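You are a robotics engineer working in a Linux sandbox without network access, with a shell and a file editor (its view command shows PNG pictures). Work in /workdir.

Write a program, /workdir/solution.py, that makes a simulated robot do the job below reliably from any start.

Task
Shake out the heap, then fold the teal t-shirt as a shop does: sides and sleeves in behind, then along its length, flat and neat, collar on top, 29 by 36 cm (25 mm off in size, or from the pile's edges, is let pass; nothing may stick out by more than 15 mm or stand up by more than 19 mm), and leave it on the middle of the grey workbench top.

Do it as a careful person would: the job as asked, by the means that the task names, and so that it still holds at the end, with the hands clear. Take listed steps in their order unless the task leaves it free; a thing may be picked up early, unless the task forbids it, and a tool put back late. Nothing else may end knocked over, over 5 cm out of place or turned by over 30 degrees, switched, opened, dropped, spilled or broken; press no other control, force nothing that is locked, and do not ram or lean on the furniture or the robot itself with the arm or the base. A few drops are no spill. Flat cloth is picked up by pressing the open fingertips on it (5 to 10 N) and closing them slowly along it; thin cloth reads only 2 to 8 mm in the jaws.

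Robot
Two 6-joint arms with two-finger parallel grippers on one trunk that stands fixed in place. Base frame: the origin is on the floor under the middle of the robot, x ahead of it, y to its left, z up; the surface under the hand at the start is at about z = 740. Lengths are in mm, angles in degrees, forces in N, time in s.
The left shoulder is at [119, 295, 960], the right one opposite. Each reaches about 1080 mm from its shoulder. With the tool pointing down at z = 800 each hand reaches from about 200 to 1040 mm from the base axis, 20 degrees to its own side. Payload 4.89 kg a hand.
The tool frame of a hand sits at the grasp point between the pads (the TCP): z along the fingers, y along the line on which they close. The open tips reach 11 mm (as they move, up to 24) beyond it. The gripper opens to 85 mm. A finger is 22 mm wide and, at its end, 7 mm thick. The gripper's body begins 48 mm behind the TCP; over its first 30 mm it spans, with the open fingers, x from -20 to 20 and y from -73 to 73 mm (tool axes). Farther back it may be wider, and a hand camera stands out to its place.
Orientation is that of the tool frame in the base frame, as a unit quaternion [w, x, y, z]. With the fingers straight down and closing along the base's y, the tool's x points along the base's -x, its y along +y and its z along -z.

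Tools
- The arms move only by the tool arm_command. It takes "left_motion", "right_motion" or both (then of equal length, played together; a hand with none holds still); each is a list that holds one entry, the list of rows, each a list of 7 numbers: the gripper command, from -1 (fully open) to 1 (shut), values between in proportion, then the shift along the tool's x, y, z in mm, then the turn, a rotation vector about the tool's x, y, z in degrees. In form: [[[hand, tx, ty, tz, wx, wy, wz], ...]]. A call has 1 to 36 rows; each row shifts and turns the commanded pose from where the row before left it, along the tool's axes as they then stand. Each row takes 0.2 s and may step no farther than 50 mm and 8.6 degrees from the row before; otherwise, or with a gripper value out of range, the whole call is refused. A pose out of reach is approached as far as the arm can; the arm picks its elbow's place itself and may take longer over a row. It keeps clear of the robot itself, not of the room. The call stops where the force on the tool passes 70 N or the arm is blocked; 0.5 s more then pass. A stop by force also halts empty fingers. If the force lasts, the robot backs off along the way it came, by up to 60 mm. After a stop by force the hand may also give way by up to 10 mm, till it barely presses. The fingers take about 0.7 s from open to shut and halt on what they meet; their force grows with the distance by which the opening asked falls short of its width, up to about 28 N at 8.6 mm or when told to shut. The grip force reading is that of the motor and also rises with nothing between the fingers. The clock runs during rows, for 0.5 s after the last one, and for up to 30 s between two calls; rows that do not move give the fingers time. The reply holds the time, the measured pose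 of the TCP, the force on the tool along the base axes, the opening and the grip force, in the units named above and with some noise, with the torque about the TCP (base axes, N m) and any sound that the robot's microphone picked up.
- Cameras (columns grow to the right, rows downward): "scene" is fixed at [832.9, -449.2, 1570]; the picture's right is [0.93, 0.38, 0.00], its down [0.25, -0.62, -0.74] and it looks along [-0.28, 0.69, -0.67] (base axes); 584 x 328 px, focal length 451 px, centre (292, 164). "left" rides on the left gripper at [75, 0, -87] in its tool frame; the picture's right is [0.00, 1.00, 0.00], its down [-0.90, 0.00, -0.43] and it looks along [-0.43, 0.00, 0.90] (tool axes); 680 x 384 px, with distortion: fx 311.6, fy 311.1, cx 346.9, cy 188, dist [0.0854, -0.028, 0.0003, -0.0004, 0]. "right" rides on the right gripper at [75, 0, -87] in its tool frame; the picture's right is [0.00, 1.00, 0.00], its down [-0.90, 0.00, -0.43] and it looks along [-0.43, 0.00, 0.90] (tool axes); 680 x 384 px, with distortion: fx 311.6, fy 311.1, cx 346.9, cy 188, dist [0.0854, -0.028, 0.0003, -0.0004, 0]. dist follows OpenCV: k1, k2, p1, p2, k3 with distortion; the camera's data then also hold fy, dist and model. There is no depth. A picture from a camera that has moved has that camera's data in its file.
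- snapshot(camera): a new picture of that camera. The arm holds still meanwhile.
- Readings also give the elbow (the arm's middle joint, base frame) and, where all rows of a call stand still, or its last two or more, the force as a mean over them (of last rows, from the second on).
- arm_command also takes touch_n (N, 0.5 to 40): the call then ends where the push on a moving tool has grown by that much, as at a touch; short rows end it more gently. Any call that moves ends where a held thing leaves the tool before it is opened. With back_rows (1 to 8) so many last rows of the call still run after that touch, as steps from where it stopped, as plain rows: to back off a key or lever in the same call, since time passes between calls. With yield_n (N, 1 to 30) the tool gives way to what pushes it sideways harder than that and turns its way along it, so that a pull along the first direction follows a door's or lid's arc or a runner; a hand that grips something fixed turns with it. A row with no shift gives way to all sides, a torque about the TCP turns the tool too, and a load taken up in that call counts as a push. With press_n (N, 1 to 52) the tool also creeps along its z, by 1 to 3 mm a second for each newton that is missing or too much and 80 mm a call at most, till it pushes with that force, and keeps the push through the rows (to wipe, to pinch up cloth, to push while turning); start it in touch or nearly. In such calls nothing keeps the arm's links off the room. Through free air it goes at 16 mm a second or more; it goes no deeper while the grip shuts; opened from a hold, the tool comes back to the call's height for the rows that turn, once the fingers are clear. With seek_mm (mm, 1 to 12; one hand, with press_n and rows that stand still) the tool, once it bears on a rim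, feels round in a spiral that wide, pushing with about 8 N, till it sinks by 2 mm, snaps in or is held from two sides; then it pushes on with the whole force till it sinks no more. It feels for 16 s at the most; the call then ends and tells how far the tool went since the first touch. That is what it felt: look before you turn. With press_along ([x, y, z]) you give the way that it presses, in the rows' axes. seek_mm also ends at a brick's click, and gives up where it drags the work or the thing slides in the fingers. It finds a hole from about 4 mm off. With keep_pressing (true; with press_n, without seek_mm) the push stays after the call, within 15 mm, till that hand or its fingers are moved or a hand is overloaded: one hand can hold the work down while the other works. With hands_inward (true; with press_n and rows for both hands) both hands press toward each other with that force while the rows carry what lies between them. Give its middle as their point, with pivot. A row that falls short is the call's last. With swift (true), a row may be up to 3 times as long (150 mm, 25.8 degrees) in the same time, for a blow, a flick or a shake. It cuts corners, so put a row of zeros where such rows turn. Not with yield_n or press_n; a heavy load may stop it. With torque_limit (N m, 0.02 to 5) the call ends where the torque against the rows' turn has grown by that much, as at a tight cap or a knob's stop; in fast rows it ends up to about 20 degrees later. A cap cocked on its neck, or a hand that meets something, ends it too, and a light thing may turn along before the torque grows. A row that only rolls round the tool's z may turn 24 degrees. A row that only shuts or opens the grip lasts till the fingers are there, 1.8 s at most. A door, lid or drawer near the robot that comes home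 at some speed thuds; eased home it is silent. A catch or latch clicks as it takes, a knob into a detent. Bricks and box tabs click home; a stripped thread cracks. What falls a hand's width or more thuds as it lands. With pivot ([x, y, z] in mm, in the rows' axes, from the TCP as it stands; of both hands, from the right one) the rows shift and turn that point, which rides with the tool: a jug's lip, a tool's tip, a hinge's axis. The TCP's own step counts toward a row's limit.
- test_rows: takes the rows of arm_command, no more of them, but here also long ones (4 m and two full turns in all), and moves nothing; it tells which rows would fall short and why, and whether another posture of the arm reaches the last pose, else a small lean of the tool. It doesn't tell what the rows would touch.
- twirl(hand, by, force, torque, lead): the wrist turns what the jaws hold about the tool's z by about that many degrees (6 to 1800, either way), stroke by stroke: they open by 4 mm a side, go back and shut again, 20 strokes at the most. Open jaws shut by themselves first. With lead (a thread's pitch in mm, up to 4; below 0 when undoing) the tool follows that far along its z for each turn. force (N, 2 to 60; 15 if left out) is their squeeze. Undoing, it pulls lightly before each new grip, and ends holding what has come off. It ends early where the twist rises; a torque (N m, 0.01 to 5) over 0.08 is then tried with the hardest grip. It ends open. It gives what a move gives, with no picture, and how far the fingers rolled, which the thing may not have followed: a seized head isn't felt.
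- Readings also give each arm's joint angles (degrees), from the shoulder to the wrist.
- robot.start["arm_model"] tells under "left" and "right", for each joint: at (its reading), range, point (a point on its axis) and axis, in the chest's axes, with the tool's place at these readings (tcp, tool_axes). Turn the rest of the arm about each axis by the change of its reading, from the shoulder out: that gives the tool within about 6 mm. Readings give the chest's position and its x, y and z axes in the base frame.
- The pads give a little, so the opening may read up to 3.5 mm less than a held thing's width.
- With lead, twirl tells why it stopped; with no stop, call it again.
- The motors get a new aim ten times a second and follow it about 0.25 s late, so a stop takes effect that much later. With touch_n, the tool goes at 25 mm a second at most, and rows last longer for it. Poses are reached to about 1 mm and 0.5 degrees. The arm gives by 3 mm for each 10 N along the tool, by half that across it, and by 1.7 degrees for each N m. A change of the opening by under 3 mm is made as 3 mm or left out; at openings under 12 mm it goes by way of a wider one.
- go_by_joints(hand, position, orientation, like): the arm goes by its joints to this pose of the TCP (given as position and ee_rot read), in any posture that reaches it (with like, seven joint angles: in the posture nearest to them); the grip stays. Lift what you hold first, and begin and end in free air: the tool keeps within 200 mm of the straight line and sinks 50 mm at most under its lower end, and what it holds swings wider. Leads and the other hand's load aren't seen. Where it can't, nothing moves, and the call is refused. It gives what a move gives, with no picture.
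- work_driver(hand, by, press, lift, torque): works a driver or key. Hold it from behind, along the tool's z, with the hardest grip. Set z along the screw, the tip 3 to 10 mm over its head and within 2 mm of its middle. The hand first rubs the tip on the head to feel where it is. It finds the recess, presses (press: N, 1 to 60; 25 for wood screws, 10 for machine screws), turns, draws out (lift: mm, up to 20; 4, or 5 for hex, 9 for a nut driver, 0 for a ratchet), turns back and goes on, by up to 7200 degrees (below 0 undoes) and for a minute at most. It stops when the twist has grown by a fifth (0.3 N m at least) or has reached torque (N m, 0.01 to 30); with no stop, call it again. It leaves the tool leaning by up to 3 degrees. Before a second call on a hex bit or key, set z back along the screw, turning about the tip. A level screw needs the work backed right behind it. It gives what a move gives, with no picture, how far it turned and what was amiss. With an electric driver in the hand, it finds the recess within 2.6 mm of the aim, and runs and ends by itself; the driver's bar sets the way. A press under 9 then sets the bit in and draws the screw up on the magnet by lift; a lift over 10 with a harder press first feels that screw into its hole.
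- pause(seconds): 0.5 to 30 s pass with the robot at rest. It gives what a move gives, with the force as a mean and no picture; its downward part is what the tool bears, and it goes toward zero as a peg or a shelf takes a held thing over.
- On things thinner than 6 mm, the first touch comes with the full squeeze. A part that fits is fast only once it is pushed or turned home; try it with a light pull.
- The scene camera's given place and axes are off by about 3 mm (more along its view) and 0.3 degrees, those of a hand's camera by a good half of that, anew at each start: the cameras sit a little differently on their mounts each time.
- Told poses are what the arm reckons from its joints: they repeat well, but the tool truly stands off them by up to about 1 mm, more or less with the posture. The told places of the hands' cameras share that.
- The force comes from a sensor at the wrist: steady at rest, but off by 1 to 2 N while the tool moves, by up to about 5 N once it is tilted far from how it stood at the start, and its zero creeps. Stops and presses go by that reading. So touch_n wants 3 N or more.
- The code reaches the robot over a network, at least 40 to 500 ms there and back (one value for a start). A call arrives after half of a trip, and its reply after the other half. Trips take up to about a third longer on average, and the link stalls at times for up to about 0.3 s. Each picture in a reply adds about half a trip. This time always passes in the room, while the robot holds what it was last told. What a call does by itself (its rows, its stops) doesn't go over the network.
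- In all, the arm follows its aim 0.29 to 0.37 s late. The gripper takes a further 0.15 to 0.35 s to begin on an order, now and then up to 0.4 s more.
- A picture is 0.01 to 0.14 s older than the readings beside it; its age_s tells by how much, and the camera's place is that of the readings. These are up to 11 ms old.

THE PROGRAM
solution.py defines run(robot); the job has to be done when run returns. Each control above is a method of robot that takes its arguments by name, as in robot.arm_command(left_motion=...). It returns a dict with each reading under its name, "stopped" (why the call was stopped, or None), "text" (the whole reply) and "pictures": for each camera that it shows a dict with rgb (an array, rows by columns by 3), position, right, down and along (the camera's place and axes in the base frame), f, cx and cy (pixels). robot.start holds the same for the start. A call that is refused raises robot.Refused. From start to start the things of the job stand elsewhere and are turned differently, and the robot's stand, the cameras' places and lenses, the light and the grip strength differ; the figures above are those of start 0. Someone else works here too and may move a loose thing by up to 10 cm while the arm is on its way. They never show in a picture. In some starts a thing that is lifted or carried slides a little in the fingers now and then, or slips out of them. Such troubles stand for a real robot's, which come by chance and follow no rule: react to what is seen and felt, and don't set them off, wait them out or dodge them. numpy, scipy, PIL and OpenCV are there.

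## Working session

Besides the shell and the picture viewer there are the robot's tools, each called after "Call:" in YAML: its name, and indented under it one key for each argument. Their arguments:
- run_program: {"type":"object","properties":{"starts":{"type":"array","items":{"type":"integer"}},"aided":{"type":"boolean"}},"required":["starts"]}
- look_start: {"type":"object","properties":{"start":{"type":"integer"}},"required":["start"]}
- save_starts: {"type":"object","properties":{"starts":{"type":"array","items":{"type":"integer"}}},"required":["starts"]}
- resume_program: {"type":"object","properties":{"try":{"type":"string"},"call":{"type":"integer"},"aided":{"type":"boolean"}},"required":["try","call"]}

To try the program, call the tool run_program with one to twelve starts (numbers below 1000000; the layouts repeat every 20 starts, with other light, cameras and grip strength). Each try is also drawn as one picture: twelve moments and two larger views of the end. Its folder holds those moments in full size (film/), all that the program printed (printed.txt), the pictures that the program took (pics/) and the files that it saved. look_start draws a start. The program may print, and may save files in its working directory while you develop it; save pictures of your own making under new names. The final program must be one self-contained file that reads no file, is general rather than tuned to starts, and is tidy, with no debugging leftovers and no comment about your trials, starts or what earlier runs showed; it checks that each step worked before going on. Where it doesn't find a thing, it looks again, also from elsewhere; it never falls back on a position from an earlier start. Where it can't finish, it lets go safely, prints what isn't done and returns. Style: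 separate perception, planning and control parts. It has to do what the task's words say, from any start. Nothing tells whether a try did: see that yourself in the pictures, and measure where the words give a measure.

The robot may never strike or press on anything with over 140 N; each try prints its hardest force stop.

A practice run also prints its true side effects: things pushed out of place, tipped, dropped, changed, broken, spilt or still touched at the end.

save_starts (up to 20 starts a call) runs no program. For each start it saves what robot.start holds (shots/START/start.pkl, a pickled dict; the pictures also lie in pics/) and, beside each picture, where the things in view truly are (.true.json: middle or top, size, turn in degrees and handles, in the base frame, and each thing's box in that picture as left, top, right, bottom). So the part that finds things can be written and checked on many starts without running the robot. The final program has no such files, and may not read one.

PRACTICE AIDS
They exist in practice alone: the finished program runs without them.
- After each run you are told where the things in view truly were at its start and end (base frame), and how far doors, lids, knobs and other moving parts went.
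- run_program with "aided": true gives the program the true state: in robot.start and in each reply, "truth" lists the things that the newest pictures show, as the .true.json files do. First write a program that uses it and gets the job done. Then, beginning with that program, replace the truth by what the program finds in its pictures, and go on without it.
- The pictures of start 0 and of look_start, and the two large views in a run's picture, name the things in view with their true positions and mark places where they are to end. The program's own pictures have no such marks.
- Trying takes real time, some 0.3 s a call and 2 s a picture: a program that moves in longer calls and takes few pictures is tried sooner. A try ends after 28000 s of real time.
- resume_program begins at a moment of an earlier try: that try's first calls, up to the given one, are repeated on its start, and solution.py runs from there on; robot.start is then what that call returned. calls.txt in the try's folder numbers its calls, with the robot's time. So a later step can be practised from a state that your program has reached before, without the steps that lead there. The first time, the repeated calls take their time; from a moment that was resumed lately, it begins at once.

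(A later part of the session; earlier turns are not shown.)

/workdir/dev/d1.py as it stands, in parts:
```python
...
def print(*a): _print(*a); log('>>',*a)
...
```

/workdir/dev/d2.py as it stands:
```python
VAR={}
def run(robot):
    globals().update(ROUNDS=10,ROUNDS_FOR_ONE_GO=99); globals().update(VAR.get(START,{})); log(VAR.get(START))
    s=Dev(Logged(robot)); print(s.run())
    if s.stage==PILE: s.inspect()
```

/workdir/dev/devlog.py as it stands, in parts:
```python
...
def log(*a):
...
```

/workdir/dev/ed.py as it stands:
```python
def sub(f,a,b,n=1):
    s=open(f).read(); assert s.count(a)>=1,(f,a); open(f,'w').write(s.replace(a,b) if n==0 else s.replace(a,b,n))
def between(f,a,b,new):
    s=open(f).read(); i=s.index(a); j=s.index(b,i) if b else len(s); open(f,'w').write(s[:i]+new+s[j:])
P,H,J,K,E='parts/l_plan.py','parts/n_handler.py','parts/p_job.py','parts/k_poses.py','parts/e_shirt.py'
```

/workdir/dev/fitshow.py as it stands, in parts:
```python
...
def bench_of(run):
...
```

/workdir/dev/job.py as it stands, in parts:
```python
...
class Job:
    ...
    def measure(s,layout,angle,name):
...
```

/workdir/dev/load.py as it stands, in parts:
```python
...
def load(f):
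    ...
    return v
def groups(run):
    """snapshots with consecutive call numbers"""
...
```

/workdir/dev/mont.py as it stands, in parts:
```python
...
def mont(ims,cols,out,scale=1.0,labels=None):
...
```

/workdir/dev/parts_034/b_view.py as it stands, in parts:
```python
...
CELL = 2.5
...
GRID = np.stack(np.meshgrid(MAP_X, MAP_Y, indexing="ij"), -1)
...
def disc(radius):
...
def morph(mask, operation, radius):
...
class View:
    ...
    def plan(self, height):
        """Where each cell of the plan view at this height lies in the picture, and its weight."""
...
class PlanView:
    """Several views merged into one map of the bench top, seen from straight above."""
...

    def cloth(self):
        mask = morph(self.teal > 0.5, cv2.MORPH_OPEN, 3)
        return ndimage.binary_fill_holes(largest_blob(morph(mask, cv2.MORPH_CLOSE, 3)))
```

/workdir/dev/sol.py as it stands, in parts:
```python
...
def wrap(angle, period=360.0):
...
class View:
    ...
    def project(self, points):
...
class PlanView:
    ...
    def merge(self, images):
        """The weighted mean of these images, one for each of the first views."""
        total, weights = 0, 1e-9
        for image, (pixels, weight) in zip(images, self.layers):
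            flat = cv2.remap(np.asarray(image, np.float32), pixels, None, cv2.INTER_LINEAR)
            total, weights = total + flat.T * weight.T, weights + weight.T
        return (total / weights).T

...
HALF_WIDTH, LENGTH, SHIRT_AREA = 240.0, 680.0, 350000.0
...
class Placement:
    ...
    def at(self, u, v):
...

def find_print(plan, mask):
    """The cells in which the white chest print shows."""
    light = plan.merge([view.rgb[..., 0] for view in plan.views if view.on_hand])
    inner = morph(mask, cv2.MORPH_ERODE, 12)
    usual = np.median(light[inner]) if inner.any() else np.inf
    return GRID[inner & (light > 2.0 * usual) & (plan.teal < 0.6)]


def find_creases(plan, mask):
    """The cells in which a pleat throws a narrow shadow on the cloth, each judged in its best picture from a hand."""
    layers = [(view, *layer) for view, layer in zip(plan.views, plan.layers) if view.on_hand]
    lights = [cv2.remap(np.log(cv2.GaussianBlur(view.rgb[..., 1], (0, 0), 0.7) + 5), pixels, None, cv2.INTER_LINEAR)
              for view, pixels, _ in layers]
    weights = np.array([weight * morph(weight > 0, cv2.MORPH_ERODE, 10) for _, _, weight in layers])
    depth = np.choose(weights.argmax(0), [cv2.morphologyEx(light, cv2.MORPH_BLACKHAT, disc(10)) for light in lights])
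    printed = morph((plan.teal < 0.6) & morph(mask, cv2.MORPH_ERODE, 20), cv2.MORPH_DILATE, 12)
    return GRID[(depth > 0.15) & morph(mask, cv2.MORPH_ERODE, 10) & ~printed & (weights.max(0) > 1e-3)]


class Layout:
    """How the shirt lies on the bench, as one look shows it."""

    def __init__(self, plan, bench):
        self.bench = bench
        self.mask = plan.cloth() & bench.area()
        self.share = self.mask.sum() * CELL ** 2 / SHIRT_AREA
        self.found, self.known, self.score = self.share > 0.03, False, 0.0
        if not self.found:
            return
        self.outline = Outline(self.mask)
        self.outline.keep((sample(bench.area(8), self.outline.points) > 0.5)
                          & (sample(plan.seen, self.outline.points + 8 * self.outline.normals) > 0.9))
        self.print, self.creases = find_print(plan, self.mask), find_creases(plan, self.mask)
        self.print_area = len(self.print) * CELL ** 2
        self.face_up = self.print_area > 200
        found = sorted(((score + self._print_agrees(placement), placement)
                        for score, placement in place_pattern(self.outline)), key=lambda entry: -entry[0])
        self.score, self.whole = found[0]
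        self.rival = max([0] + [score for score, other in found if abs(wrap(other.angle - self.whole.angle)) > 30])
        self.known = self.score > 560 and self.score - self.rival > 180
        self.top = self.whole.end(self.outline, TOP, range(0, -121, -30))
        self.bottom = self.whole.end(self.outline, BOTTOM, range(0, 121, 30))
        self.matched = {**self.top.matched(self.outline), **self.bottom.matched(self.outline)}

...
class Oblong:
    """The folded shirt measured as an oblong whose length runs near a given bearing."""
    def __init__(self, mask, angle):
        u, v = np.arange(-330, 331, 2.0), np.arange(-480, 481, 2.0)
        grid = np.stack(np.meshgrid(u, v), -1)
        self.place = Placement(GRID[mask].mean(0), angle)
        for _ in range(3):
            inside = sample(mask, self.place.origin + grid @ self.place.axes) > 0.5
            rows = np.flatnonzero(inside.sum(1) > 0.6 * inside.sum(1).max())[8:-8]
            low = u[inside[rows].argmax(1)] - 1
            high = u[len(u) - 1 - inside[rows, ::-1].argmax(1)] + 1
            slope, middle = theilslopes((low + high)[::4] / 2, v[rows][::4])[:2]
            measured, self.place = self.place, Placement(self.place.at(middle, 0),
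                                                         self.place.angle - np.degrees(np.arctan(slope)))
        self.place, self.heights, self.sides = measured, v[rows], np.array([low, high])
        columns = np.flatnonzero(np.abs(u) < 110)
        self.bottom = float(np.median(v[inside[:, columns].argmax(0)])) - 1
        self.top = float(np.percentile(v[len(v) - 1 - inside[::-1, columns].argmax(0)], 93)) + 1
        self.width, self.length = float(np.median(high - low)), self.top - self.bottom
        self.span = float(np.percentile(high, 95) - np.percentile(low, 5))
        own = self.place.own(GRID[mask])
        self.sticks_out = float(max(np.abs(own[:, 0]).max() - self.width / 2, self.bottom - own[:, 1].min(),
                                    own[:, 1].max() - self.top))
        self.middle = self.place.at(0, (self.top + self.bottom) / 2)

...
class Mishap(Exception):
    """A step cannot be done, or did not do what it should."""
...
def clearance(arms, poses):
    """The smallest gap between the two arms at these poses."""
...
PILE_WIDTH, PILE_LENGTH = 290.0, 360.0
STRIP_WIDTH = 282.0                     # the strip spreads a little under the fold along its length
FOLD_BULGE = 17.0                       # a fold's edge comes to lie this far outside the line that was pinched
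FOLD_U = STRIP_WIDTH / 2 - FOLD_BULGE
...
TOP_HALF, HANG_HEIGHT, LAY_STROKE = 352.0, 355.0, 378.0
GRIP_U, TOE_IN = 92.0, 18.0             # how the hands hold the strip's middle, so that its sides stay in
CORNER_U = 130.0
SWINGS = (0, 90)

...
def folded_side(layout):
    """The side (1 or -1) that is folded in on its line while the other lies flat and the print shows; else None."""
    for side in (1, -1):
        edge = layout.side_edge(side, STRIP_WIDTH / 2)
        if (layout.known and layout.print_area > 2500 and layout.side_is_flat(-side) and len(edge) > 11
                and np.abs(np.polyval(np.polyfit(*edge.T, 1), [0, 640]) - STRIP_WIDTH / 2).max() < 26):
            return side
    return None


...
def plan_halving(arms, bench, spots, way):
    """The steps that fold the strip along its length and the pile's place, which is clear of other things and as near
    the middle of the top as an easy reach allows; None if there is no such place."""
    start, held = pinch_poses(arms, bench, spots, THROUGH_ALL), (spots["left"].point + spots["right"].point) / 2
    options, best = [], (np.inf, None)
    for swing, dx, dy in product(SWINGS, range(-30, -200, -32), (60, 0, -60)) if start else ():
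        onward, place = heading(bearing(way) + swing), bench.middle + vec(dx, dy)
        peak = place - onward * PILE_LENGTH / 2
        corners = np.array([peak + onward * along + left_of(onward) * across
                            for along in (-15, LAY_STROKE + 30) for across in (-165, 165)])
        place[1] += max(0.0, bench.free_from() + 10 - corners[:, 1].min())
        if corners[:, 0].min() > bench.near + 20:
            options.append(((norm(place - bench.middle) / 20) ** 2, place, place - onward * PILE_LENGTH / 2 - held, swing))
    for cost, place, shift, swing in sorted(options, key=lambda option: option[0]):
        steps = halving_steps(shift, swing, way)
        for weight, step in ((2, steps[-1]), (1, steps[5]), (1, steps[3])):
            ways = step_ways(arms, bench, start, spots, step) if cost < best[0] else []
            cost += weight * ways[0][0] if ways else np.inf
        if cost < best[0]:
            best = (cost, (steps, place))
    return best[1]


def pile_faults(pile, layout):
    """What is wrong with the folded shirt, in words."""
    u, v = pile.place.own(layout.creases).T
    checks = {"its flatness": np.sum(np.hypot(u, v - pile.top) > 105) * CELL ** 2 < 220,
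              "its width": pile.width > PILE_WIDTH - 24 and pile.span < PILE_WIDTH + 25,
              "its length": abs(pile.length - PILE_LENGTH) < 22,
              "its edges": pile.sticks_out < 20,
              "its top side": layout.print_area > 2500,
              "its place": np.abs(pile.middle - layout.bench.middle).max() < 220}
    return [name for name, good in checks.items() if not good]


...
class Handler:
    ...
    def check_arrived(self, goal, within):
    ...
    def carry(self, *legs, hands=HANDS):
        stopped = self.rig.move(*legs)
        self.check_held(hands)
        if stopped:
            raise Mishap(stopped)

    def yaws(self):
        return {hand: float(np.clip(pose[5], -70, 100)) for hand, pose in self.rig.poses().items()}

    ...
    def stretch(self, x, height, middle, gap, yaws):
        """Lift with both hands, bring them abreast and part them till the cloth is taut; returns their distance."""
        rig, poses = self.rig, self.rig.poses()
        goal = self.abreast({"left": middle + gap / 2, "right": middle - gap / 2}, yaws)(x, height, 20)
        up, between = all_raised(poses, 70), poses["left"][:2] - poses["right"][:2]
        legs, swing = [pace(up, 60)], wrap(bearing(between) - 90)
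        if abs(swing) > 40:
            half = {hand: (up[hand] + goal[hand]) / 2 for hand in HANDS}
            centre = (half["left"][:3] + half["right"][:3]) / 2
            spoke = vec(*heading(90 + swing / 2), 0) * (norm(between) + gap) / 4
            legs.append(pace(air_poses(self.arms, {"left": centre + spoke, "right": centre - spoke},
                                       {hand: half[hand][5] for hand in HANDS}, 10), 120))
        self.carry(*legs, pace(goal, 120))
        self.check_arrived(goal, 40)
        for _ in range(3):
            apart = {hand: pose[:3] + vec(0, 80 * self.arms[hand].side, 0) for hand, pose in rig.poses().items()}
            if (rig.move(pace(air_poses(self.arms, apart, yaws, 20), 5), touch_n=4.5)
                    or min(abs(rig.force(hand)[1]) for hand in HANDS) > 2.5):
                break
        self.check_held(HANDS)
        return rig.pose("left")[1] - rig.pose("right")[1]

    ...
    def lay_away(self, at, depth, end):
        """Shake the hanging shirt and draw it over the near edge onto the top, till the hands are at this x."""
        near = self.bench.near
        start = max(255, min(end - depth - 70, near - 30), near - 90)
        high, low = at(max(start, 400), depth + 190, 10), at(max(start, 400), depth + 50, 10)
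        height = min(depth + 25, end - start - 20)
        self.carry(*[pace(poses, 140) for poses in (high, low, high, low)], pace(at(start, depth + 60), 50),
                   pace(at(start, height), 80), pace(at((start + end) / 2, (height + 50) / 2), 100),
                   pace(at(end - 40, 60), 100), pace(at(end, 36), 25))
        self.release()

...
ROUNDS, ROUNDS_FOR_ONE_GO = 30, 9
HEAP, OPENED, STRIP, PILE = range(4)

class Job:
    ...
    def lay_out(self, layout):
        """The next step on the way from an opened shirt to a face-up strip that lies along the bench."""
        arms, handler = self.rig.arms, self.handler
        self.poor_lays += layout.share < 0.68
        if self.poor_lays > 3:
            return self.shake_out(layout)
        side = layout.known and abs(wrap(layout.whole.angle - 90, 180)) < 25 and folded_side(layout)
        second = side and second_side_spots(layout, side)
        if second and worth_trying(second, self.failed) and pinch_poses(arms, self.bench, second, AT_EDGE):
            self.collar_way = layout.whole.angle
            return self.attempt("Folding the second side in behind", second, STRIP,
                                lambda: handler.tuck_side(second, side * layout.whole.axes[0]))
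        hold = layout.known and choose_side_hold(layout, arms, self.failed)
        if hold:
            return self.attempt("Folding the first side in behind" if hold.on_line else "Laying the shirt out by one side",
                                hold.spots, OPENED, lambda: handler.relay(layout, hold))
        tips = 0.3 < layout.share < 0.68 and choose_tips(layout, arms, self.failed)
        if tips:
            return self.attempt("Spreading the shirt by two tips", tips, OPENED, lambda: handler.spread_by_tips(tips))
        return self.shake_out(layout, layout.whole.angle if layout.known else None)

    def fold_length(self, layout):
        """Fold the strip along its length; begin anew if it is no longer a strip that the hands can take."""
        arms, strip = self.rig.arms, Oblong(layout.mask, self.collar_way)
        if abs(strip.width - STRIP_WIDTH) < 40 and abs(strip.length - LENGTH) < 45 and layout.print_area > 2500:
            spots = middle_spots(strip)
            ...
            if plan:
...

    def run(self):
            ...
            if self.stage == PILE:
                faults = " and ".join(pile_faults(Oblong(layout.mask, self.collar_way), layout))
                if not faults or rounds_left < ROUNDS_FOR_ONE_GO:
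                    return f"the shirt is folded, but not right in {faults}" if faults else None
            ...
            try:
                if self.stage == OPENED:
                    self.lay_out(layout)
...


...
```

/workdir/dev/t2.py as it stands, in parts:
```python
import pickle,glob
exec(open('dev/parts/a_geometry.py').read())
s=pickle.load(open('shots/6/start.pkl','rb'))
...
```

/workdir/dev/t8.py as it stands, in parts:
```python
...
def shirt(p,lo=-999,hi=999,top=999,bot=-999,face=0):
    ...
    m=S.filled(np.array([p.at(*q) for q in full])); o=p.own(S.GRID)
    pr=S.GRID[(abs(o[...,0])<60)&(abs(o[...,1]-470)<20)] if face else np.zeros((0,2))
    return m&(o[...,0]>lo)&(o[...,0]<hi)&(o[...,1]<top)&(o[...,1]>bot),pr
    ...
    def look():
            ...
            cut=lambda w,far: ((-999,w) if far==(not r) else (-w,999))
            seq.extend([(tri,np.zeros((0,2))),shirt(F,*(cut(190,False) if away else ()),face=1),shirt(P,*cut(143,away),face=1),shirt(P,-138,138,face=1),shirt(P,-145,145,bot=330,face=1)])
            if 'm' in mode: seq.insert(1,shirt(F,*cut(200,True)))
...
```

```bash
cd /workdir/dev; cat > e36.py <<'E'
from ed import *
B='parts/b_view.py'
# sharpest picture per cell
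sub(B,'''    def cloth(self):''','''    def sharpest(self, measure):
        """A measure of the colours, for each cell from the hand's picture that shows it best; 0 where none does."""
        maps, weights = [np.zeros(self.seen.shape)], [np.full(self.seen.shape, 1e-3)]
        for view, (pixels, weight) in zip(self.views, self.layers):
            if view.on_hand:
                colours = cv2.remap(cv2.GaussianBlur(view.rgb, (0, 0), 0.7), pixels, None, cv2.INTER_LINEAR)
                maps.append(measure(colours, weight > 0))
                weights.append(weight * morph(weight > 0, cv2.MORPH_ERODE, 10))
        return np.choose(np.argmax(weights, 0), maps)

    def cloth(self):''')
between(E,'def find_print','class Layout','''def find_print(plan, mask):
    """The cells in which the white chest print shows."""
    inner = morph(mask, cv2.MORPH_ERODE, 12)

    def white(colours, seen):
        red, green = colours[..., 0], colours[..., 1]
        usual = np.median(red[inner & seen]) if (inner & seen).any() else np.inf
        return (red > 1.6 * usual) & (red > 0.77 * green)

    return GRID[inner & (plan.sharpest(white) > 0)]


def find_creases(plan, mask):
    """The cells in which a pleat throws a narrow shadow on the cloth."""
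    depth = plan.sharpest(lambda colours, _: cv2.morphologyEx(np.log(colours[..., 1] + 5), cv2.MORPH_BLACKHAT, disc(10)))
    printed = morph((plan.teal < 0.6) & morph(mask, cv2.MORPH_ERODE, 20), cv2.MORPH_DILATE, 12)
    return GRID[(depth > 0.15) & morph(mask, cv2.MORPH_ERODE, 10) & ~printed]


''')
sub(E,'''        self.face_up = self.print_area > 200
''','''        self.face_up, self.print_is_clear = self.print_area > 300, self.print_area > 4500
''')
sub(P,'layout.known and layout.print_area > 2500 and','layout.print_is_clear and')
sub(P,'"its top side": layout.print_area > 2500','"its top side": layout.print_is_clear')
sub(J,'abs(strip.width - STRIP_WIDTH) < 40 and abs(strip.length - LENGTH) < 45 and layout.print_area > 2500','abs(strip.width - STRIP_WIDTH) < 30 and abs(strip.length - LENGTH) < 45 and layout.print_is_clear')
# fold lines
sub(P,'STRIP_WIDTH = 282.0 ','STRIP_WIDTH = 270.0 '); sub(P,'FOLD_BULGE = 17.0 ','FOLD_BULGE = 5.0  ')
# pile place
sub(P,'peak = place - onward * PILE_LENGTH / 2','peak = place - onward * lead')
sub(P,'place - onward * PILE_LENGTH / 2 - held','place - onward * lead - held')
sub(P,'''    options, best = [], (np.inf, None)
    for swing''','''    options, best, lead = [], (np.inf, None), LAY_STROKE + 30 - PILE_LENGTH / 2
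    for swing''')
# arrival check
sub(H,'''        if stopped:
            raise Mishap(stopped)

    def yaws''','''        if stopped:
            raise Mishap(stopped)
        self.check_arrived({hand: legs[-1][hand] for hand in hands}, 40)

    def yaws''')
sub(H,'''        self.check_arrived(goal, 40)
        for _ in range(3):''','''        for _ in range(3):''')
sub(H,'''        high, low = at(max(start, 400)''','''        while start < 400 and min(clearance(self.arms, at(start, height)) for height in (depth - 80, depth + 60)) < 35:
            start += 10
        high, low = at(max(start, 400)''')
# the second side only follows a first one that went in behind
sub(J,'HEAP, OPENED, STRIP, PILE = range(4)','HEAP, OPENED, ONE_SIDE_IN, STRIP, PILE = range(5)')
sub(J,'''        side = layout.known and abs(wrap(layout.whole.angle - 90, 180)) < 25 and folded_side(layout)
''','''        lengthwise = layout.known and abs(wrap(layout.whole.angle - 90, 180)) < 25
        side = self.stage == ONE_SIDE_IN and lengthwise and folded_side(layout)
''')
sub(J,'hold.spots, OPENED, lambda: handler.relay','hold.spots, ONE_SIDE_IN if layout.face_up else OPENED, lambda: handler.relay')
sub(J,'if self.stage == OPENED:','if self.stage in (OPENED, ONE_SIDE_IN):')
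E
cat > t35.py <<'E'
from fitshow import *
for run in sorted(glob.glob('/workdir/runs/034_*')+glob.glob('/workdir/runs/029_*')+glob.glob('/workdir/runs/028_*')):
    b=bench_of(run); out=[]
    for fs in [x for x in groups(run) if len(x)>=3]:
        vs=[load(f) for f in fs]; vs.sort(key=lambda v:not v.on_hand); sh=[v.shirt for v in vs if v.shirt][-1]; pile=0.25<sh['lies_open']<0.3 and sh['top_z']<790
        l=Layout(PlanView(vs,754 if pile else 747),b); out.append('%d'%l.print_area+('' if not pile else '(P cr %d)'%(len(l.creases)*CELL**2)))
    print(run[-11:],*out)
E
python t35.py > /tmp/old.txt; python e36.py; python build.py d1.py d2.py; python t35.py > /tmp/new.txt; paste -d'\n' /tmp/old.txt /tmp/new.txt; grep -n "merge(" parts/*.py
```

```text
028_start11 0 0 0 4293 0 56 0 0 0 4062 5556 0
028_start11 0 0 0 5312 0 137 0 0 0 6000 6968 0
028_start13 0 0 4656 5662 5843 5600(P cr 106)
028_start13 0 0 5793 7062 7331 7306(P cr 106)
028_start14 0 0 4475 5193 5243 4875 2856
028_start14 0 0 5475 6687 6462 6687 6218
028_start17 0 4225 0 5443 656 5025 706 5037 3812 5175 593 5025
028_start17 0 4937 0 7175 956 6862 1000 6800 4243 6893 837 6837
028_start19 0 6068 5843 6312 5331 3762(P cr 100)
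028_start19 0 6893 7175 7493 7068 6781(P cr 100)
/028_start4 0 0 3168 5593 5475 5356 2931
/028_start4 0 0 4918 7212 6837 6881 6731
029_start24 0 0 3337 3825 4825 4425 3500(P cr 93)
029_start24 0 0 5187 6400 6737 6725 6125(P cr 93)
029_start31 0 4806 0 5037 4625 5381 5387 4793(P cr 25)
029_start31 0 7393 0 6812 6393 6718 6793 6593(P cr 25)
029_start34 0 0 4225 4587 5031 4300 3862 3981 0 3681
029_start34 0 0 5781 6931 7375 7150 6806 7075 0 5231
029_start36 0 0 0 3187 4950 4600 3962 3618(P cr 12)
029_start36 0 0 0 4362 6706 6525 6531 5725(P cr 12)
029_start37 0 4131 5262 5075 4506 5150 4468 0 2343 4825
029_start37 0 6762 7400 7218 6756 7025 6743 0 3931 6881
029_start40 0 0 0 0 4512 5381 5393 4281(P cr 81)
029_start40 0 0 0 0 5581 7393 7368 6162(P cr 81)
034_start41 0 0 0 3300 225 0 2662 4862 5450 4487 4906(P cr 418)
034_start41 0 0 0 4875 562 0 4050 6662 7118 6887 7062(P cr 418)
034_start42 0 0 5262 5293 5381 0(P cr 7587) 0 4275 5262 5462 5168
034_start42 0 0 6725 6762 6637 0(P cr 7568) 0 5331 6868 6781 6793
034_start43 0 0 0 1818 5512 5362 4862(P cr 0)
034_start43 0 0 0 2656 7137 7312 6743(P cr 0)
034_start45 0 5343 5218 5075 4381 4350(P cr 25)
034_start45 0 6637 6687 6668 6575 5937(P cr 25)
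034_start46 0 5187 4943 5418 5506 4856 3793(P cr 0)
034_start46 0 6856 6612 6781 6862 6625 5981(P cr 0)
034_start47 0 3462 4712 5250 5343 4900(P cr 131)
034_start47 0 5268 6775 6962 7087 6450(P cr 131)
034_start48 0 0 662 4656 4618 4825 4456 3456(P cr 0)
034_start48 0 0 2487 6700 6875 6818 6862 6200(P cr 0)
034_start49 0 3550 4862 5593 4362 4037(P cr 425)
034_start49 0 4625 6656 7043 6756 5868(P cr 431)
034_start50 0 3243 5025 4981 5268 4925 2843(P cr 812)
034_start50 0 5368 7081 7081 7368 7331 5325(P cr 806)
034_start52 0 5450 0 3312 118 243 0 0 2618 0 0
034_start52 0 6881 0 4500 550 1337 0 0 4543 0 0
034_start53 0 0 4112 5162 4618 3737(P cr 31)
034_start53 0 0 5175 7006 6725 5818(P cr 31)
034_start55 0 0 2031 5031 5006 5206 4637 4231(P cr 25)
034_start55 0 0 3368 7206 6700 7231 7000 6012(P cr 25)
parts/b_view.py:137:        self.teal = self.merge([np.clip(view.tealness(), -0.3, 1.3) for view in views])
parts/b_view.py:139:    def merge(self, images):
```

```bash
cd /workdir/dev; cat build.py; sed -i 's/def look(s):\n        l=super/&/' d1.py; sed -i 's/pr=S.GRID\[(abs(o\[...,0\])<60)&(abs(o\[...,1\]-470)<20)\]/pr=S.GRID[(abs(o[...,0])<80)\&(abs(o[...,1]-470)<20)]/; s/cut(143,away)/cut(135,away)/; s/shirt(P,-138,138/shirt(P,-135,135/' t8.py; time python t8.py 14: 4:r 13:a 11:ra 16:r 17:a 2>&1 | grep -v '^   path' | cut -c1-200; cat parts/c_bench.py parts/d_tips.py; head -20 sol.py; head -5 ../runs/034_start45/calls.txt; ls ../runs/034_start45/pics | tail -8; cat ../runs/034_start45/pics/$(ls ../runs/034_start45/pics | grep json | tail -1)
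```

```text
"""build.py EXP... : solution.py = parts + experiment files (development build)"""
import sys,glob
src=''.join(open(f).read() for f in sorted(glob.glob('/workdir/dev/parts/*.py')))
open('/workdir/dev/sol.py','w').write(src)
if len(sys.argv)>1:
    src+='\n\nimport sys; sys.path.insert(0,"/workdir/dev")\nfrom devlog import Logged\n'+''.join(open(f).read() for f in sys.argv[1:])
    open('/workdir/solution.py','w').write(src)
== start 14:
Shaking the shirt out
Spreading the shirt by two tips
Laying the shirt out by one side
Folding the second side in behind
Folding along the length
the shirt is folded, but not right in its width and its length and its place
bench [ 394. 1200. -296.  923.] 90.0
HOLD False False {'left': [168.0, 614.0], 'right': [168.0, 18.0]} face up True [ 18. 535.] [799. 124.]
HALVE shift [-126. -165.] swing 90 pile off middle [-94. -48.] cpu 2.1
 pinch {'left': [693.0, 431.0, 757.0, 0.0, -0.0, -0.0], 'right': [499.0, 431.0, 761.0, 35.0, -0.0, -0.0]}
 time 135.80000000000004
== start 4:r
Shaking the shirt out
Spreading the shirt by two tips
Folding the first side in behind
Folding the second side in behind
Folding along the length
the shirt is folded, but not right in its width and its length
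bench [ 428. 1241. -346.  873.] 15.0
HOLD False True {'left': [-130.0, 18.0], 'right': [-131.0, 632.0]} face up True [ 46. 497.] [833.  49.]
HALVE shift [ 276. -180.] swing 90 pile off middle [-158.  -60.] cpu 3.1
 pinch {'left': [721.0, 383.0, 757.0, 0.0, -0.0, -0.0], 'right': [531.0, 383.0, 760.0, 20.0, -0.0, -0.0]}
 time 137.00000000000006
== start 13:a
Shaking the shirt out
Laying the shirt out by one side
Folding the first side in behind
Folding the second side in behind
Folding along the length
the shirt is folded, but not right in its width and its length and its place
bench [ 440. 1246. -458.  767.] -97.5
HOLD False False {'left': [100.0, 624.0], 'right': [169.0, 20.0]} face up False [ 28. 476.] [845.  10.]
HOLD False True {'left': [130.0, 632.0], 'right': [130.0, 20.0]} face up True [ 20. 497.] [845.  10.]
HALVE shift [-198. -221.] swing 90 pile off middle [-94. -60.] cpu 2.9
 pinch {'left': [811.0, 316.0, 757.0, 0.0, 0.0, 0.0], 'right': [624.0, 316.0, 759.0, 10.0, 0.0, 0.0]}
 time 132.40000000000006
== start 11:ra
Shaking the shirt out
Laying the shirt out by one side
Folding the first side in behind
Folding the second side in behind
Folding along the length
the shirt is folded, but not right in its width and its length
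bench [ 395. 1200. -405.  821.] -10.0
HOLD False False {'left': [93.0, 624.0], 'right': [165.0, 21.0]} face up False [ 29. 470.] [800.  24.]
HOLD False True {'left': [-130.0, 18.0], 'right': [-130.0, 632.0]} face up True [ 46. 497.] [800.  24.]
HALVE shift [ 258. -193.] swing 90 pile off middle [-94. -43.] cpu 3.8
 pinch {'left': [766.0, 358.0, 757.0, 0.0, -0.0, -0.0], 'right': [576.0, 358.0, 760.0, 20.0, -0.0, -0.0]}
 time 135.40000000000003
== start 16:r
Shaking the shirt out
Spreading the shirt by two tips
Folding the first side in behind
Folding the second side in behind
Folding along the length
the shirt is folded, but not right in its width and its length
bench [ 357. 1150. -352.  863.] 60.0
HOLD True True {'left': [130.0, 19.0], 'right': [129.0, 633.0]} face up True [ 46. 496.] [475.  94.]
HALVE shift [ 286. -193.] swing 90 pile off middle [-94. -20.] cpu 3.1
 pinch {'left': [693.0, 428.0, 757.0, 0.0, 0.0, 0.0], 'right': [501.0, 428.0, 761.0, 28.0, 0.0, 0.0]}
 time 139.20000000000005
== start 17:a
Shaking the shirt out
Laying the shirt out by one side
Folding the first side in behind
Folding the second side in behind
Folding along the length
the shirt is folded, but not right in its width and its length and its place
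bench [ 398. 1200. -353.  868.] 22.5
HOLD False False {'left': [100.0, 624.0], 'right': [169.0, 20.0]} face up False [ 28. 476.] [803.  56.]
HOLD False True {'left': [130.0, 631.0], 'right': [130.0, 20.0]} face up True [ 20. 497.] [803.  56.]
HALVE shift [-199. -166.] swing 90 pile off middle [-94. -60.] cpu 2.2
 pinch {'left': [768.0, 364.0, 757.0, 0.0, 0.0, 0.0], 'right': [578.0, 364.0, 760.0, 20.0, 0.0, 0.0]}
 time 139.00000000000006


# =============================================================================
# Perception: the bench and what else stands on it
# =============================================================================

class Bench:
    """The bench top: its edges in the base frame, its height, and the part that is free."""

    def __init__(self, near, far, right, left, top):
        self.near, self.far, self.right, self.left, self.top = near, far, right, left, top
        self.middle = vec(near + far, right + left) / 2
        self.things = np.zeros((0, 2))

    def area(self, margin=0.0):
        return ((GRID[..., 0] > self.near + margin) & (GRID[..., 0] < self.far - margin)
                & (GRID[..., 1] > self.right + margin) & (GRID[..., 1] < self.left - margin))

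    def free_from(self):
        """The y at which the free part of the top begins."""
        return self.things[:, 1].max(initial=self.middle[1] - 330)

    def note_things(self, things):
        """Take these outline points for the things on the bench, if they now stand farther in than was known."""
        if things[:, 1].max(initial=-np.inf) > self.free_from() + 30:
            self.things = things

    def is_free(self, point):
        return self.near < point[0] < self.far and self.free_from() < point[1] < self.left


def colour_steps(plan, axis):
    """How sharply the colour changes along one axis of the plan view; nan where nothing is seen."""
    total, weights = 0, 0
    for view, (pixels, weight) in zip(plan.views, plan.layers):
        flat = cv2.GaussianBlur(cv2.remap(np.log(view.rgb + 8), pixels, None, cv2.INTER_LINEAR), (0, 0), 1.2)
        change = np.roll(flat, 3, axis) - np.roll(flat, -3, axis)
        shade = change.mean(-1, keepdims=True)
        usable = morph(weight > 1e-4, cv2.MORPH_ERODE, 15) * (1.0 if view.on_hand else 0.3)
        total = total + usable * (0.5 * np.abs(shade[..., 0]) + 2 * np.linalg.norm(change - shade, axis=-1))
        weights = weights + usable
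    return np.where(weights > 0, total / np.maximum(weights, 1e-6), np.nan)


def find_bench(plan, inside):
    """The bench round this point of it, by the first long straight edge to each side; None if one is unseen."""
    def edge(steps, places, across, band, start, way):
        lines = steps[:, (across > band[0]) & (across < band[1])]
        enough = np.isfinite(lines).sum(1) > 40
        strength = np.zeros(len(places))
        strength[enough] = np.nanpercentile(lines[enough], 35, axis=1)
        order = np.argsort(way * places)
        order = order[way * (places[order] - start) > 200]
        hits = np.flatnonzero(strength[order] > 0.13)
        if not len(hits):
            return None
        close = order[hits[0]:hits[0] + 8]
        return float(np.average(places[close], weights=np.maximum(strength[close] - strength[close].max() / 2, 0)))

    along_x, along_y = colour_steps(plan, 0), colour_steps(plan, 1).T
    band = (inside[1] - 250, inside[1] + 500)
    near, far = (edge(along_x, MAP_X, MAP_Y, band, inside[0], way) for way in (-1, 1))
    if near is None or far is None:
        return None
    right, left = (edge(along_y, MAP_Y, MAP_X, (near + 20, far - 20), inside[1], way) for way in (-1, 1))
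    return None if right is None or left is None else Bench(near, far, right, left, plan.height)


def find_things(views, bench):
    """Outline points of whatever else stands on the bench, to the right of the shirt."""
    plan = PlanView([view for view in views if view.on_hand], bench.top + 35)
    steps = np.fmax(colour_steps(plan, 0), colour_steps(plan, 1))
    shirt = morph(plan.teal > 0.25, cv2.MORPH_DILATE, 40)
    edges = (np.nan_to_num(steps) > 0.11) & bench.area(45) & ~shirt & (GRID[..., 1] < bench.middle[1] - 100)
    count, labels, stats, _ = cv2.connectedComponentsWithStats(edges.astype(np.uint8))
    long = [i for i in range(1, count) if max(stats[i, 2:4]) * CELL > 110]
    return GRID[np.isin(labels, long)][::5]


# =============================================================================
# Perception: the ends of the cloth
# =============================================================================

def tip_towards(mask, direction, inset=24.0):
    """A place to pinch just inside the cloth's farthest point that way, and the bearing into the cloth there."""
    points = GRID[morph(mask, cv2.MORPH_OPEN, 5)]
    reach = points @ direction
    tip = points[reach > reach.max() - 3]
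    tip = tip[np.argmin(np.linalg.norm(tip - tip.mean(0), axis=1))]
    inwards = unit(points[np.linalg.norm(points - tip, axis=1) < 60].mean(0) - tip)
    return tip + inwards * inset, bearing(inwards)


def lowest_height(view, line):
    """The height of the lowest cloth that hangs on the vertical line through this point; None if none shows."""
    mask = largest_blob(morph((view.tealness() > 0.55) & view.free, cv2.MORPH_OPEN, 5))
    rows, columns = np.nonzero(mask[::2, ::2])
    if len(rows) < 40:
        return None
    rays = view.rays(np.column_stack([columns, rows]) * 2.0)
    across = line - view.eye[:2]
    return float(np.min(view.eye[2] + rays[:, 2] * (across @ across) / np.maximum(rays[:, :2] @ across, 1e-6)))
from collections import namedtuple
from itertools import islice, product

import cv2
import numpy as np
from scipy import ndimage, spatial
from scipy.spatial.transform import Rotation
from scipy.stats import theilslopes

HANDS = ("left", "right")
OPEN, WIDE_PINCH, NARROW_PINCH, SHUT = 85.0, 65.0, 45.0, 0.0
CAMERA_AT = np.array([75.0, 0.0, -87.0])
CAMERA_PITCH = 25.5


# =============================================================================
# Geometry and kinematics
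# =============================================================================
# A pose is [x, y, z, lean_x, lean_y, yaw]: the TCP, the horizontal way in which
# the fingers lean from straight down (its length is the angle) and the turn
1 3.0 s arm_command
2 3.1 s snapshot
3 3.3 s snapshot
4 3.5 s snapshot
5 6.8 s arm_command
109_right.json
109_right.png
110_scene.json
110_scene.png
112_left.json
112_left.png
113_right.json
113_right.png
{"position": [445.5, -202.0, 939.7], "right": [-0.6434, 0.7608, -0.0842], "down": [0.3145, 0.3631, 0.8771], "along": [0.698, 0.5378, -0.4729], "f": 311.6, "cx": 346.9, "cy": 188.0, "fy": 311.1, "dist": [0.0854, -0.028, 0.0003, -0.0004, 0], "model": "radial", "age_s": 0.032}
real	0m50.717s
user	0m52.105s
sys	0m1.164s
```

```bash
cd /workdir/dev; cat > e37.py <<'E'
from ed import *
A,B='parts/a_geometry.py','parts/b_view.py'
sub(A,'from collections import namedtuple','''"""Shake out a heaped t-shirt, fold it as a shop does and leave it on the middle of the bench top.

Perception merges the cameras' pictures into a plan view and fits the shirt's outline to it. Planning picks the spots
to pinch and poses that the arms can reach. Control makes the moves and checks grip and arrival. The job looks after
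each step and goes back as far as needed where the look does not bear the step out. Lengths in mm, angles in degrees.
"""

from collections import namedtuple''')
sub(B,'one for each of the first views','one for each view')
sub(P,'CORNER_U = 130.0\nSWINGS = (0, 90)','CORNER_U = 130.0                        # where the fingertips stroke the corners of the last fold\nSWINGS = (0, 90)                        # turns that the strip may be given while it hangs')
sub(J,'''                faults = " and ".join(pile_faults(Oblong(layout.mask, self.collar_way), layout))
''','''                pile = Oblong(layout.mask, self.collar_way)
                faults = " and ".join(pile_faults(pile, layout))
                print(f"The pile measures {pile.width:.0f} (at most {pile.span:.0f}) by {pile.length:.0f} mm")
''')
E
python e37.py; python build.py; python -m pyflakes sol.py; python - <<'E'
import re,ast
src=open('sol.py').read(); t=ast.parse(src)
names={n.name for n in ast.walk(t) if isinstance(n,(ast.FunctionDef,ast.ClassDef))}|{n.id for n in ast.walk(t) if isinstance(n,ast.Name) and isinstance(n.ctx,ast.Store)}|{n.attr for n in ast.walk(t) if isinstance(n,ast.Attribute) and isinstance(n.ctx,ast.Store)}
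print([n for n in names if len(re.findall(r'\b%s\b'%n,src))<2]); print(max(len(l) for l in src.split('\n')),len(src.split('\n')), sum(len(l)>120 for l in src.split('\n')))
E
grep -n "rival\|\.score\b" sol.py; sed -n '/^class Job/,$p' sol.py
```

```text
[]
130 1509 17
4:to pinch and poses that the arms can reach. Control makes the moves and checks grip and arrival. The job looks after
508:        return max(tries, key=lambda placement: placement.score(outline))
527:    return sorted(((placement.score(outline), placement) for placement in placements), key=lambda entry: -entry[0])
556:        self.found, self.known, self.score = self.share > 0.03, False, 0.0
567:        self.score, self.whole = found[0]
568:        self.rival = max([0] + [score for score, other in found if abs(wrap(other.angle - self.whole.angle)) > 30])
569:        self.known = self.score > 560 and self.score - self.rival > 180
class Job:
    """Keeps the stage that the shirt should have reached; each look has to bear that out."""

    def __init__(self, robot):
        self.rig = Rig(robot)
        self.bench = self.handler = None
        self.stage, self.collar_way, self.pile_place = HEAP, 90.0, None
        self.failed, self.poor_lays = [], 0

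    def look_from(self, eyes, aims):
        """Pictures from all cameras, those on the hands above these places and aimed in turn this far ahead of them."""
        rig, views = self.rig, []
        for ahead in aims:
            rig.move(*rig.travel({hand: camera_pose(rig.arms[hand], vec(x, y, BENCH_TOP + 660), vec(x + ahead, y, BENCH_TOP), 180)
                                  for hand, (x, y) in eyes.items()}))
            views += [rig.view(hand) for hand in HANDS]
        return views + [rig.view("scene")]

    def survey(self):
        """Find the bench, what stands on it and the shirt; None if the bench's edges do not show."""
        rig = self.rig
        balls = robot_balls(rig.arms, rig.readings)
        centre = np.mean([pose[:2] for pose in rig.poses().values()], axis=0) + vec(150, 0)
        views = []
        for camera, picture in rig.readings["pictures"].items():
            rig.gains[camera] = View(picture, balls).grey_gains(centre, BENCH_TOP)
            views.append(View(picture, balls, rig.gains[camera]))
        for dx, dy, apart in ((0, 0, 240), (-120, 60, 330), (90, -60, 200), (-40, -150, 300)):
            cloth = GRID[PlanView(views, BENCH_TOP + 40).cloth()]
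            centre = cloth.mean(0) if len(cloth) * CELL ** 2 > 10000 else centre
            views = self.look_from({hand: centre + vec(dx - 110, dy + 10 + rig.arms[hand].side * apart) for hand in HANDS}, [130])
            self.bench = find_bench(PlanView(views, BENCH_TOP), centre)
            if self.bench:
                self.bench.things = find_things(views, self.bench)
                self.handler = Handler(rig, self.bench)
                return Layout(PlanView(views, BENCH_TOP + 10), self.bench)
        return None

    def look(self):
        """How the shirt lies now, looking from other places too if it does not show."""
        bench = self.bench
        for dx, dy in ((0, 0), (-130, -170), (80, 120)):
            middle = vec(bench.near + 230, (bench.free_from() + bench.left) / 2)
            if self.stage == PILE:
                middle = self.pile_place - vec(60, -25)
            views = self.look_from({"left": middle + vec(dx, dy + 180), "right": middle + vec(dx, dy - 230)}, (-130, 110))
            layout = Layout(PlanView(views, bench.top + {STRIP: 10, PILE: 14}.get(self.stage, 5)), bench)
            bench.note_things(find_things(views, bench))
            if layout.found:
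                break
        return layout

    def attempt(self, name, spots, stage, move):
        print(name)
        self.failed.append(spots)
        move()
        self.stage, self.failed = stage, []

    def shake_out(self, layout, collar_way=None):
        """From a shoulder where the collar's way is known; else from any tip, and again from the lowest one."""
        arms = self.rig.arms
        ways = [] if collar_way is None else [collar_way + 50, collar_way - 50]
        shoulder = choose_tip(layout, arms, sorted(ways, key=lambda way: heading(way)[0]), self.failed)
        spots = shoulder or choose_tip(layout, arms, ways_round(layout), self.failed)
        if spots is None:
            self.failed = []
            raise Mishap("no tip of the shirt is within reach")
        self.stage, self.poor_lays = HEAP, 0
        self.attempt("Shaking the shirt out", spots, OPENED, lambda: self.handler.shake_out(spots, not shoulder))

    def lay_out(self, layout):
        """The next step on the way from an opened shirt to a face-up strip that lies along the bench."""
        arms, handler = self.rig.arms, self.handler
        self.poor_lays += layout.share < 0.68
        if self.poor_lays > 3:
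            return self.shake_out(layout)
        lengthwise = layout.known and abs(wrap(layout.whole.angle - 90, 180)) < 25
        side = self.stage == ONE_SIDE_IN and lengthwise and folded_side(layout)
        second = side and second_side_spots(layout, side)
        if second and worth_trying(second, self.failed) and pinch_poses(arms, self.bench, second, AT_EDGE):
            self.collar_way = layout.whole.angle
            return self.attempt("Folding the second side in behind", second, STRIP,
                                lambda: handler.tuck_side(second, side * layout.whole.axes[0]))
        hold = layout.known and choose_side_hold(layout, arms, self.failed)
        if hold:
            return self.attempt("Folding the first side in behind" if hold.on_line else "Laying the shirt out by one side",
                                hold.spots, ONE_SIDE_IN if layout.face_up else OPENED, lambda: handler.relay(layout, hold))
        tips = 0.3 < layout.share < 0.68 and choose_tips(layout, arms, self.failed)
        if tips:
            return self.attempt("Spreading the shirt by two tips", tips, OPENED, lambda: handler.spread_by_tips(tips))
        return self.shake_out(layout, layout.whole.angle if layout.known else None)

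    def fold_length(self, layout):
        """Fold the strip along its length; begin anew if it is no longer a strip that the hands can take."""
        arms, strip = self.rig.arms, Oblong(layout.mask, self.collar_way)
        if abs(strip.width - STRIP_WIDTH) < 30 and abs(strip.length - LENGTH) < 45 and layout.print_is_clear:
            spots = middle_spots(strip)
            plan = worth_trying(spots, self.failed) and plan_halving(arms, self.bench, spots, -strip.place.up)
            if plan:
                steps, self.pile_place = plan
                self.attempt("Folding along the length", spots, PILE, lambda: self.handler.halve(spots, steps))
                self.collar_way += steps[-1].swing
                return None
        return self.shake_out(layout, self.collar_way)

    def run(self):
        """Returns what is left undone, or None."""
        layout = self.survey()
        if layout is None:
            return "the edges of the bench top were not found"
        for rounds_left in range(ROUNDS, -1, -1):
            if not layout.found:
                return "the shirt was not found on the bench top"
            if self.stage == PILE:
                pile = Oblong(layout.mask, self.collar_way)
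                faults = " and ".join(pile_faults(pile, layout))
                print(f"The pile measures {pile.width:.0f} (at most {pile.span:.0f}) by {pile.length:.0f} mm")
                if not faults or rounds_left < ROUNDS_FOR_ONE_GO:
                    return f"the shirt is folded, but not right in {faults}" if faults else None
                print("The pile is not right in", faults)
            if not rounds_left:
                break
            try:
                if self.stage in (OPENED, ONE_SIDE_IN):
                    self.lay_out(layout)
                elif self.stage == STRIP:
                    self.fold_length(layout)
                else:
                    self.shake_out(layout, self.collar_way if self.stage == PILE else None)
            except Mishap as trouble:
                print("That did not work:", trouble)
                self.handler.set_down()
            layout = self.look()
        return "the shirt is not folded"


def run(robot):
    job = Job(robot)
    try:
        undone = job.run()
    except Mishap as trouble:
        job.rig.move({**with_jaws(job.rig.poses(), NARROW_PINCH), "rows": 5})
        undone = f"the shirt is not folded, as {trouble}"
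    print("Not done: " + undone if undone else "The shirt lies folded on the bench top.")
python3.13: No module named pyflakes
```

```bash
cd /workdir/dev; cat > t30.py <<'E'
from fitshow import *
run='/workdir/runs/034_start50'; G=[x for x in groups(run) if len(x)>=5]; ims=[];lab=[]
for g in G[-4:]:
    vs=[load(f) for f in g]; c=np.array(vs[0].shirt['neck'][:2])+(0,-120 if g is not G[-1] else 0)+(120 if g is G[-1] else 0,0)
    v=vs[0] if g is not G[-1] else vs[1]
    ax=np.linspace(230,-230,460); P=np.dstack([np.stack(np.meshgrid(c[0]+ax,c[1]+ax,indexing='ij'),-1),np.full((460,460),750)])
    ims.append(np.clip(cv2.remap(v.rgb,v.project(P),None,cv2.INTER_CUBIC)[...,::-1]*1.3,0,255).astype(np.uint8)); lab.append(v.name)
mont(ims,4,'/tmp/p.png',1.0,lab)
E
python t30.py; awk '/Folding along/,0' ../runs/034_start50/log.txt | grep -v snap | cut -c1-330 | head -16
```

```text
>> Folding along the length
pinch {'left': [701.0, 336.0, 757.0, 0.0, -0.0, -1.0], 'right': [514.0, 338.0, 759.0, 10.0, -0.0, -1.0]}
  #92 [3064 +15] t=218.7 (+8.2, 13 rows) {'swift': True} L [705, 336, 763] F[-0.2, 0.8, 2.3] w65.2 g0 R [518, 339, 763] F[-0.8, 0.9, 3.4] w65.5 g0 
  #93 [3091 +27] t=220.0 (+1.3, 2 rows) {'press_n': 7} L [705, 336, 762] F[-0.5, 0.3, 5.8] w65.5 g1 R [518, 340, 763] F[-1.4, -1.1, 5.6] w66.0 g2 
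  #94 [3188 +97] t=223.4 (+3.4, 6 rows) {'press_n': 7} L [706, 336, 769] F[-0.4, 0.9, 12.6] w6.8 g23 R [520, 340, 769] F[-0.2, -0.3, 10.4] w7.6 g24 
   path L[0, 0, -1] R[11, 0, -1]; L[-14, 1, -1] R[25, 0, -1]; L[-17, -7, -2] R[29, 14, -5]; L[-17, 1, -1] R[29, 14, -5]; L[-13, -12, 44] R[20, 20, 44]; L[-1, -17, 89] R[0, 29, 89]; L[-1, -17, 89] R[0, 29, 89]; L[-1, -17, 89] R[0, 29, 89]; L[0, -5, 89] R[0, 16, 89]; L[0, 1, 89] R[0, 11, 89]; L[0, 1, 89] R[8, 10, 90];
  #95 [3415 +226] t=232.0 (+8.6, 36 rows)  L [721, 201, 931] F[-0.3, -0.2, 0.2] w6.5 g22 R [718, 0, 931] F[1.1, -2.0, -0.5] w6.8 g21 
  #96 [3463 +49] t=234.6 (+2.6, 8 rows)  L [899, 192, 788] F[0.0, 0.3, 0.0] w6.5 g22 R [893, 3, 790] F[0.0, -0.9, 0.3] w6.8 g21 
  #97 [3497 +34] t=237.7 (+3.1, 8 rows)  L [900, 190, 908] F[0.3, 0.7, 0.1] w32.4 g0 R [883, -9, 907] F[-0.1, -1.0, -0.3] w31.9 g0 
   path L[0, 1, 89] R[0, 11, 89]; L[0, 1, 89] R[0, 11, 89]; L[0, 1, 89] R[8, 10, 90]; L[0, 1, 89] R[8, 10, 90];
  #98 [3521 +24] t=242.6 (+4.9, 14 rows)  L [934, 229, 834] F[0.6, 0.0, -0.7] w0.0 g25 R [928, -35, 835] F[0.2, -1.6, -0.3] w0.0 g24 
  #99 [3527 +5] t=245.0 (+2.4, 5 rows) {'swift': True} L [590, 315, 1297] F[-0.5, 1.2, 0.2] w44.9 g0 R [589, -101, 1298] F[-0.1, -0.6, 0.2] w45.1 g0 
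  #102 [3532 +1] t=247.2 (+2.2, 2 rows) {'swift': True} L [629, 315, 1286] F[0.8, 0.8, 0.7] w44.9 g0 R [627, -103, 1286] F[-1.2, -1.8, 0.2] w45.1 g0 
LOOK share 0.27 score 616 rival 516 angle 62 print 2844 hem 0.0/0.0 side 0.1/0.0 cuff 0.6/0.0 shoulder 0.9/0.0 neck 0.5/0.0
SHAPE stage 3 widths [278, 282, 290, 296, 292] span 300 len 350 out 6 angle 183 mid [770.  93.] | true sides [272. 309. 259. 303.] top 781 hem from top [[-88.0, -28.0], [75.0, -33.0]] z [746. 753. 750. 747.]
FAULTS ['its flatness']
```

View /tmp/p.png

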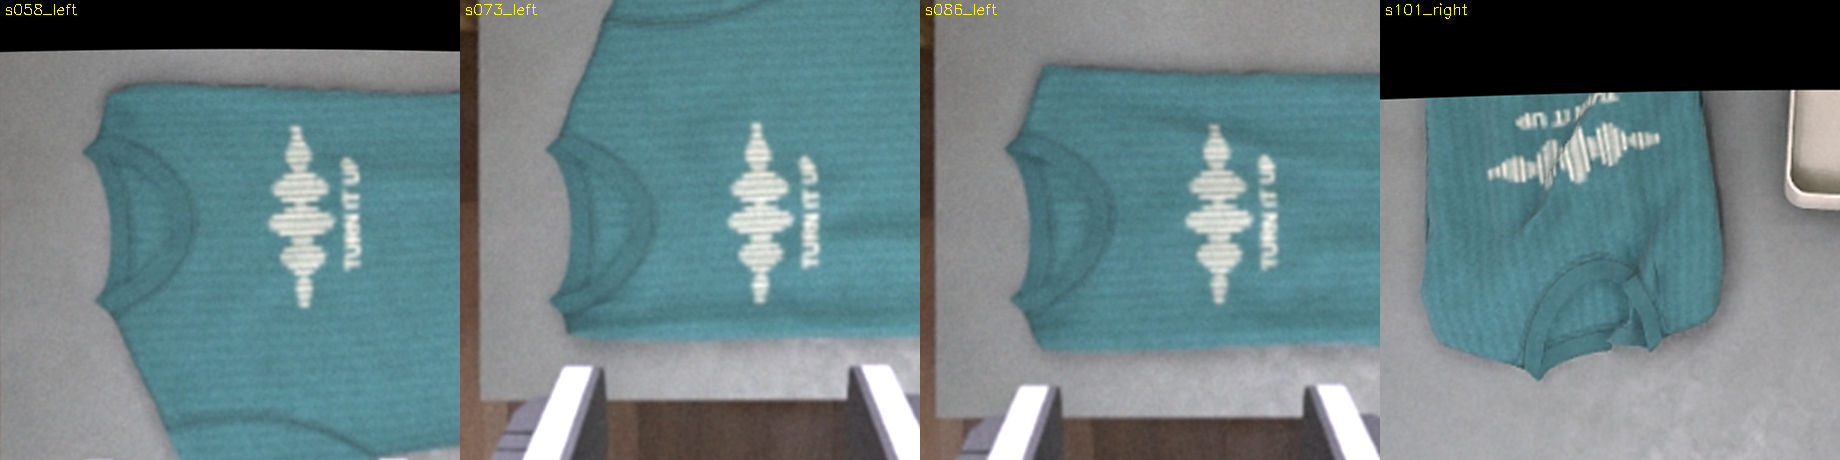

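```bash
cd /workdir/dev; python build.py; cp sol.py ../solution.py; cp -r parts parts_035; cp sol.py sol_035.py; grep -c "devlog\|open(" ../solution.py; python -c "import sys; sys.path.insert(0,'/workdir'); import solution; print(solution.ROUNDS)"
```

```text
0
30
```

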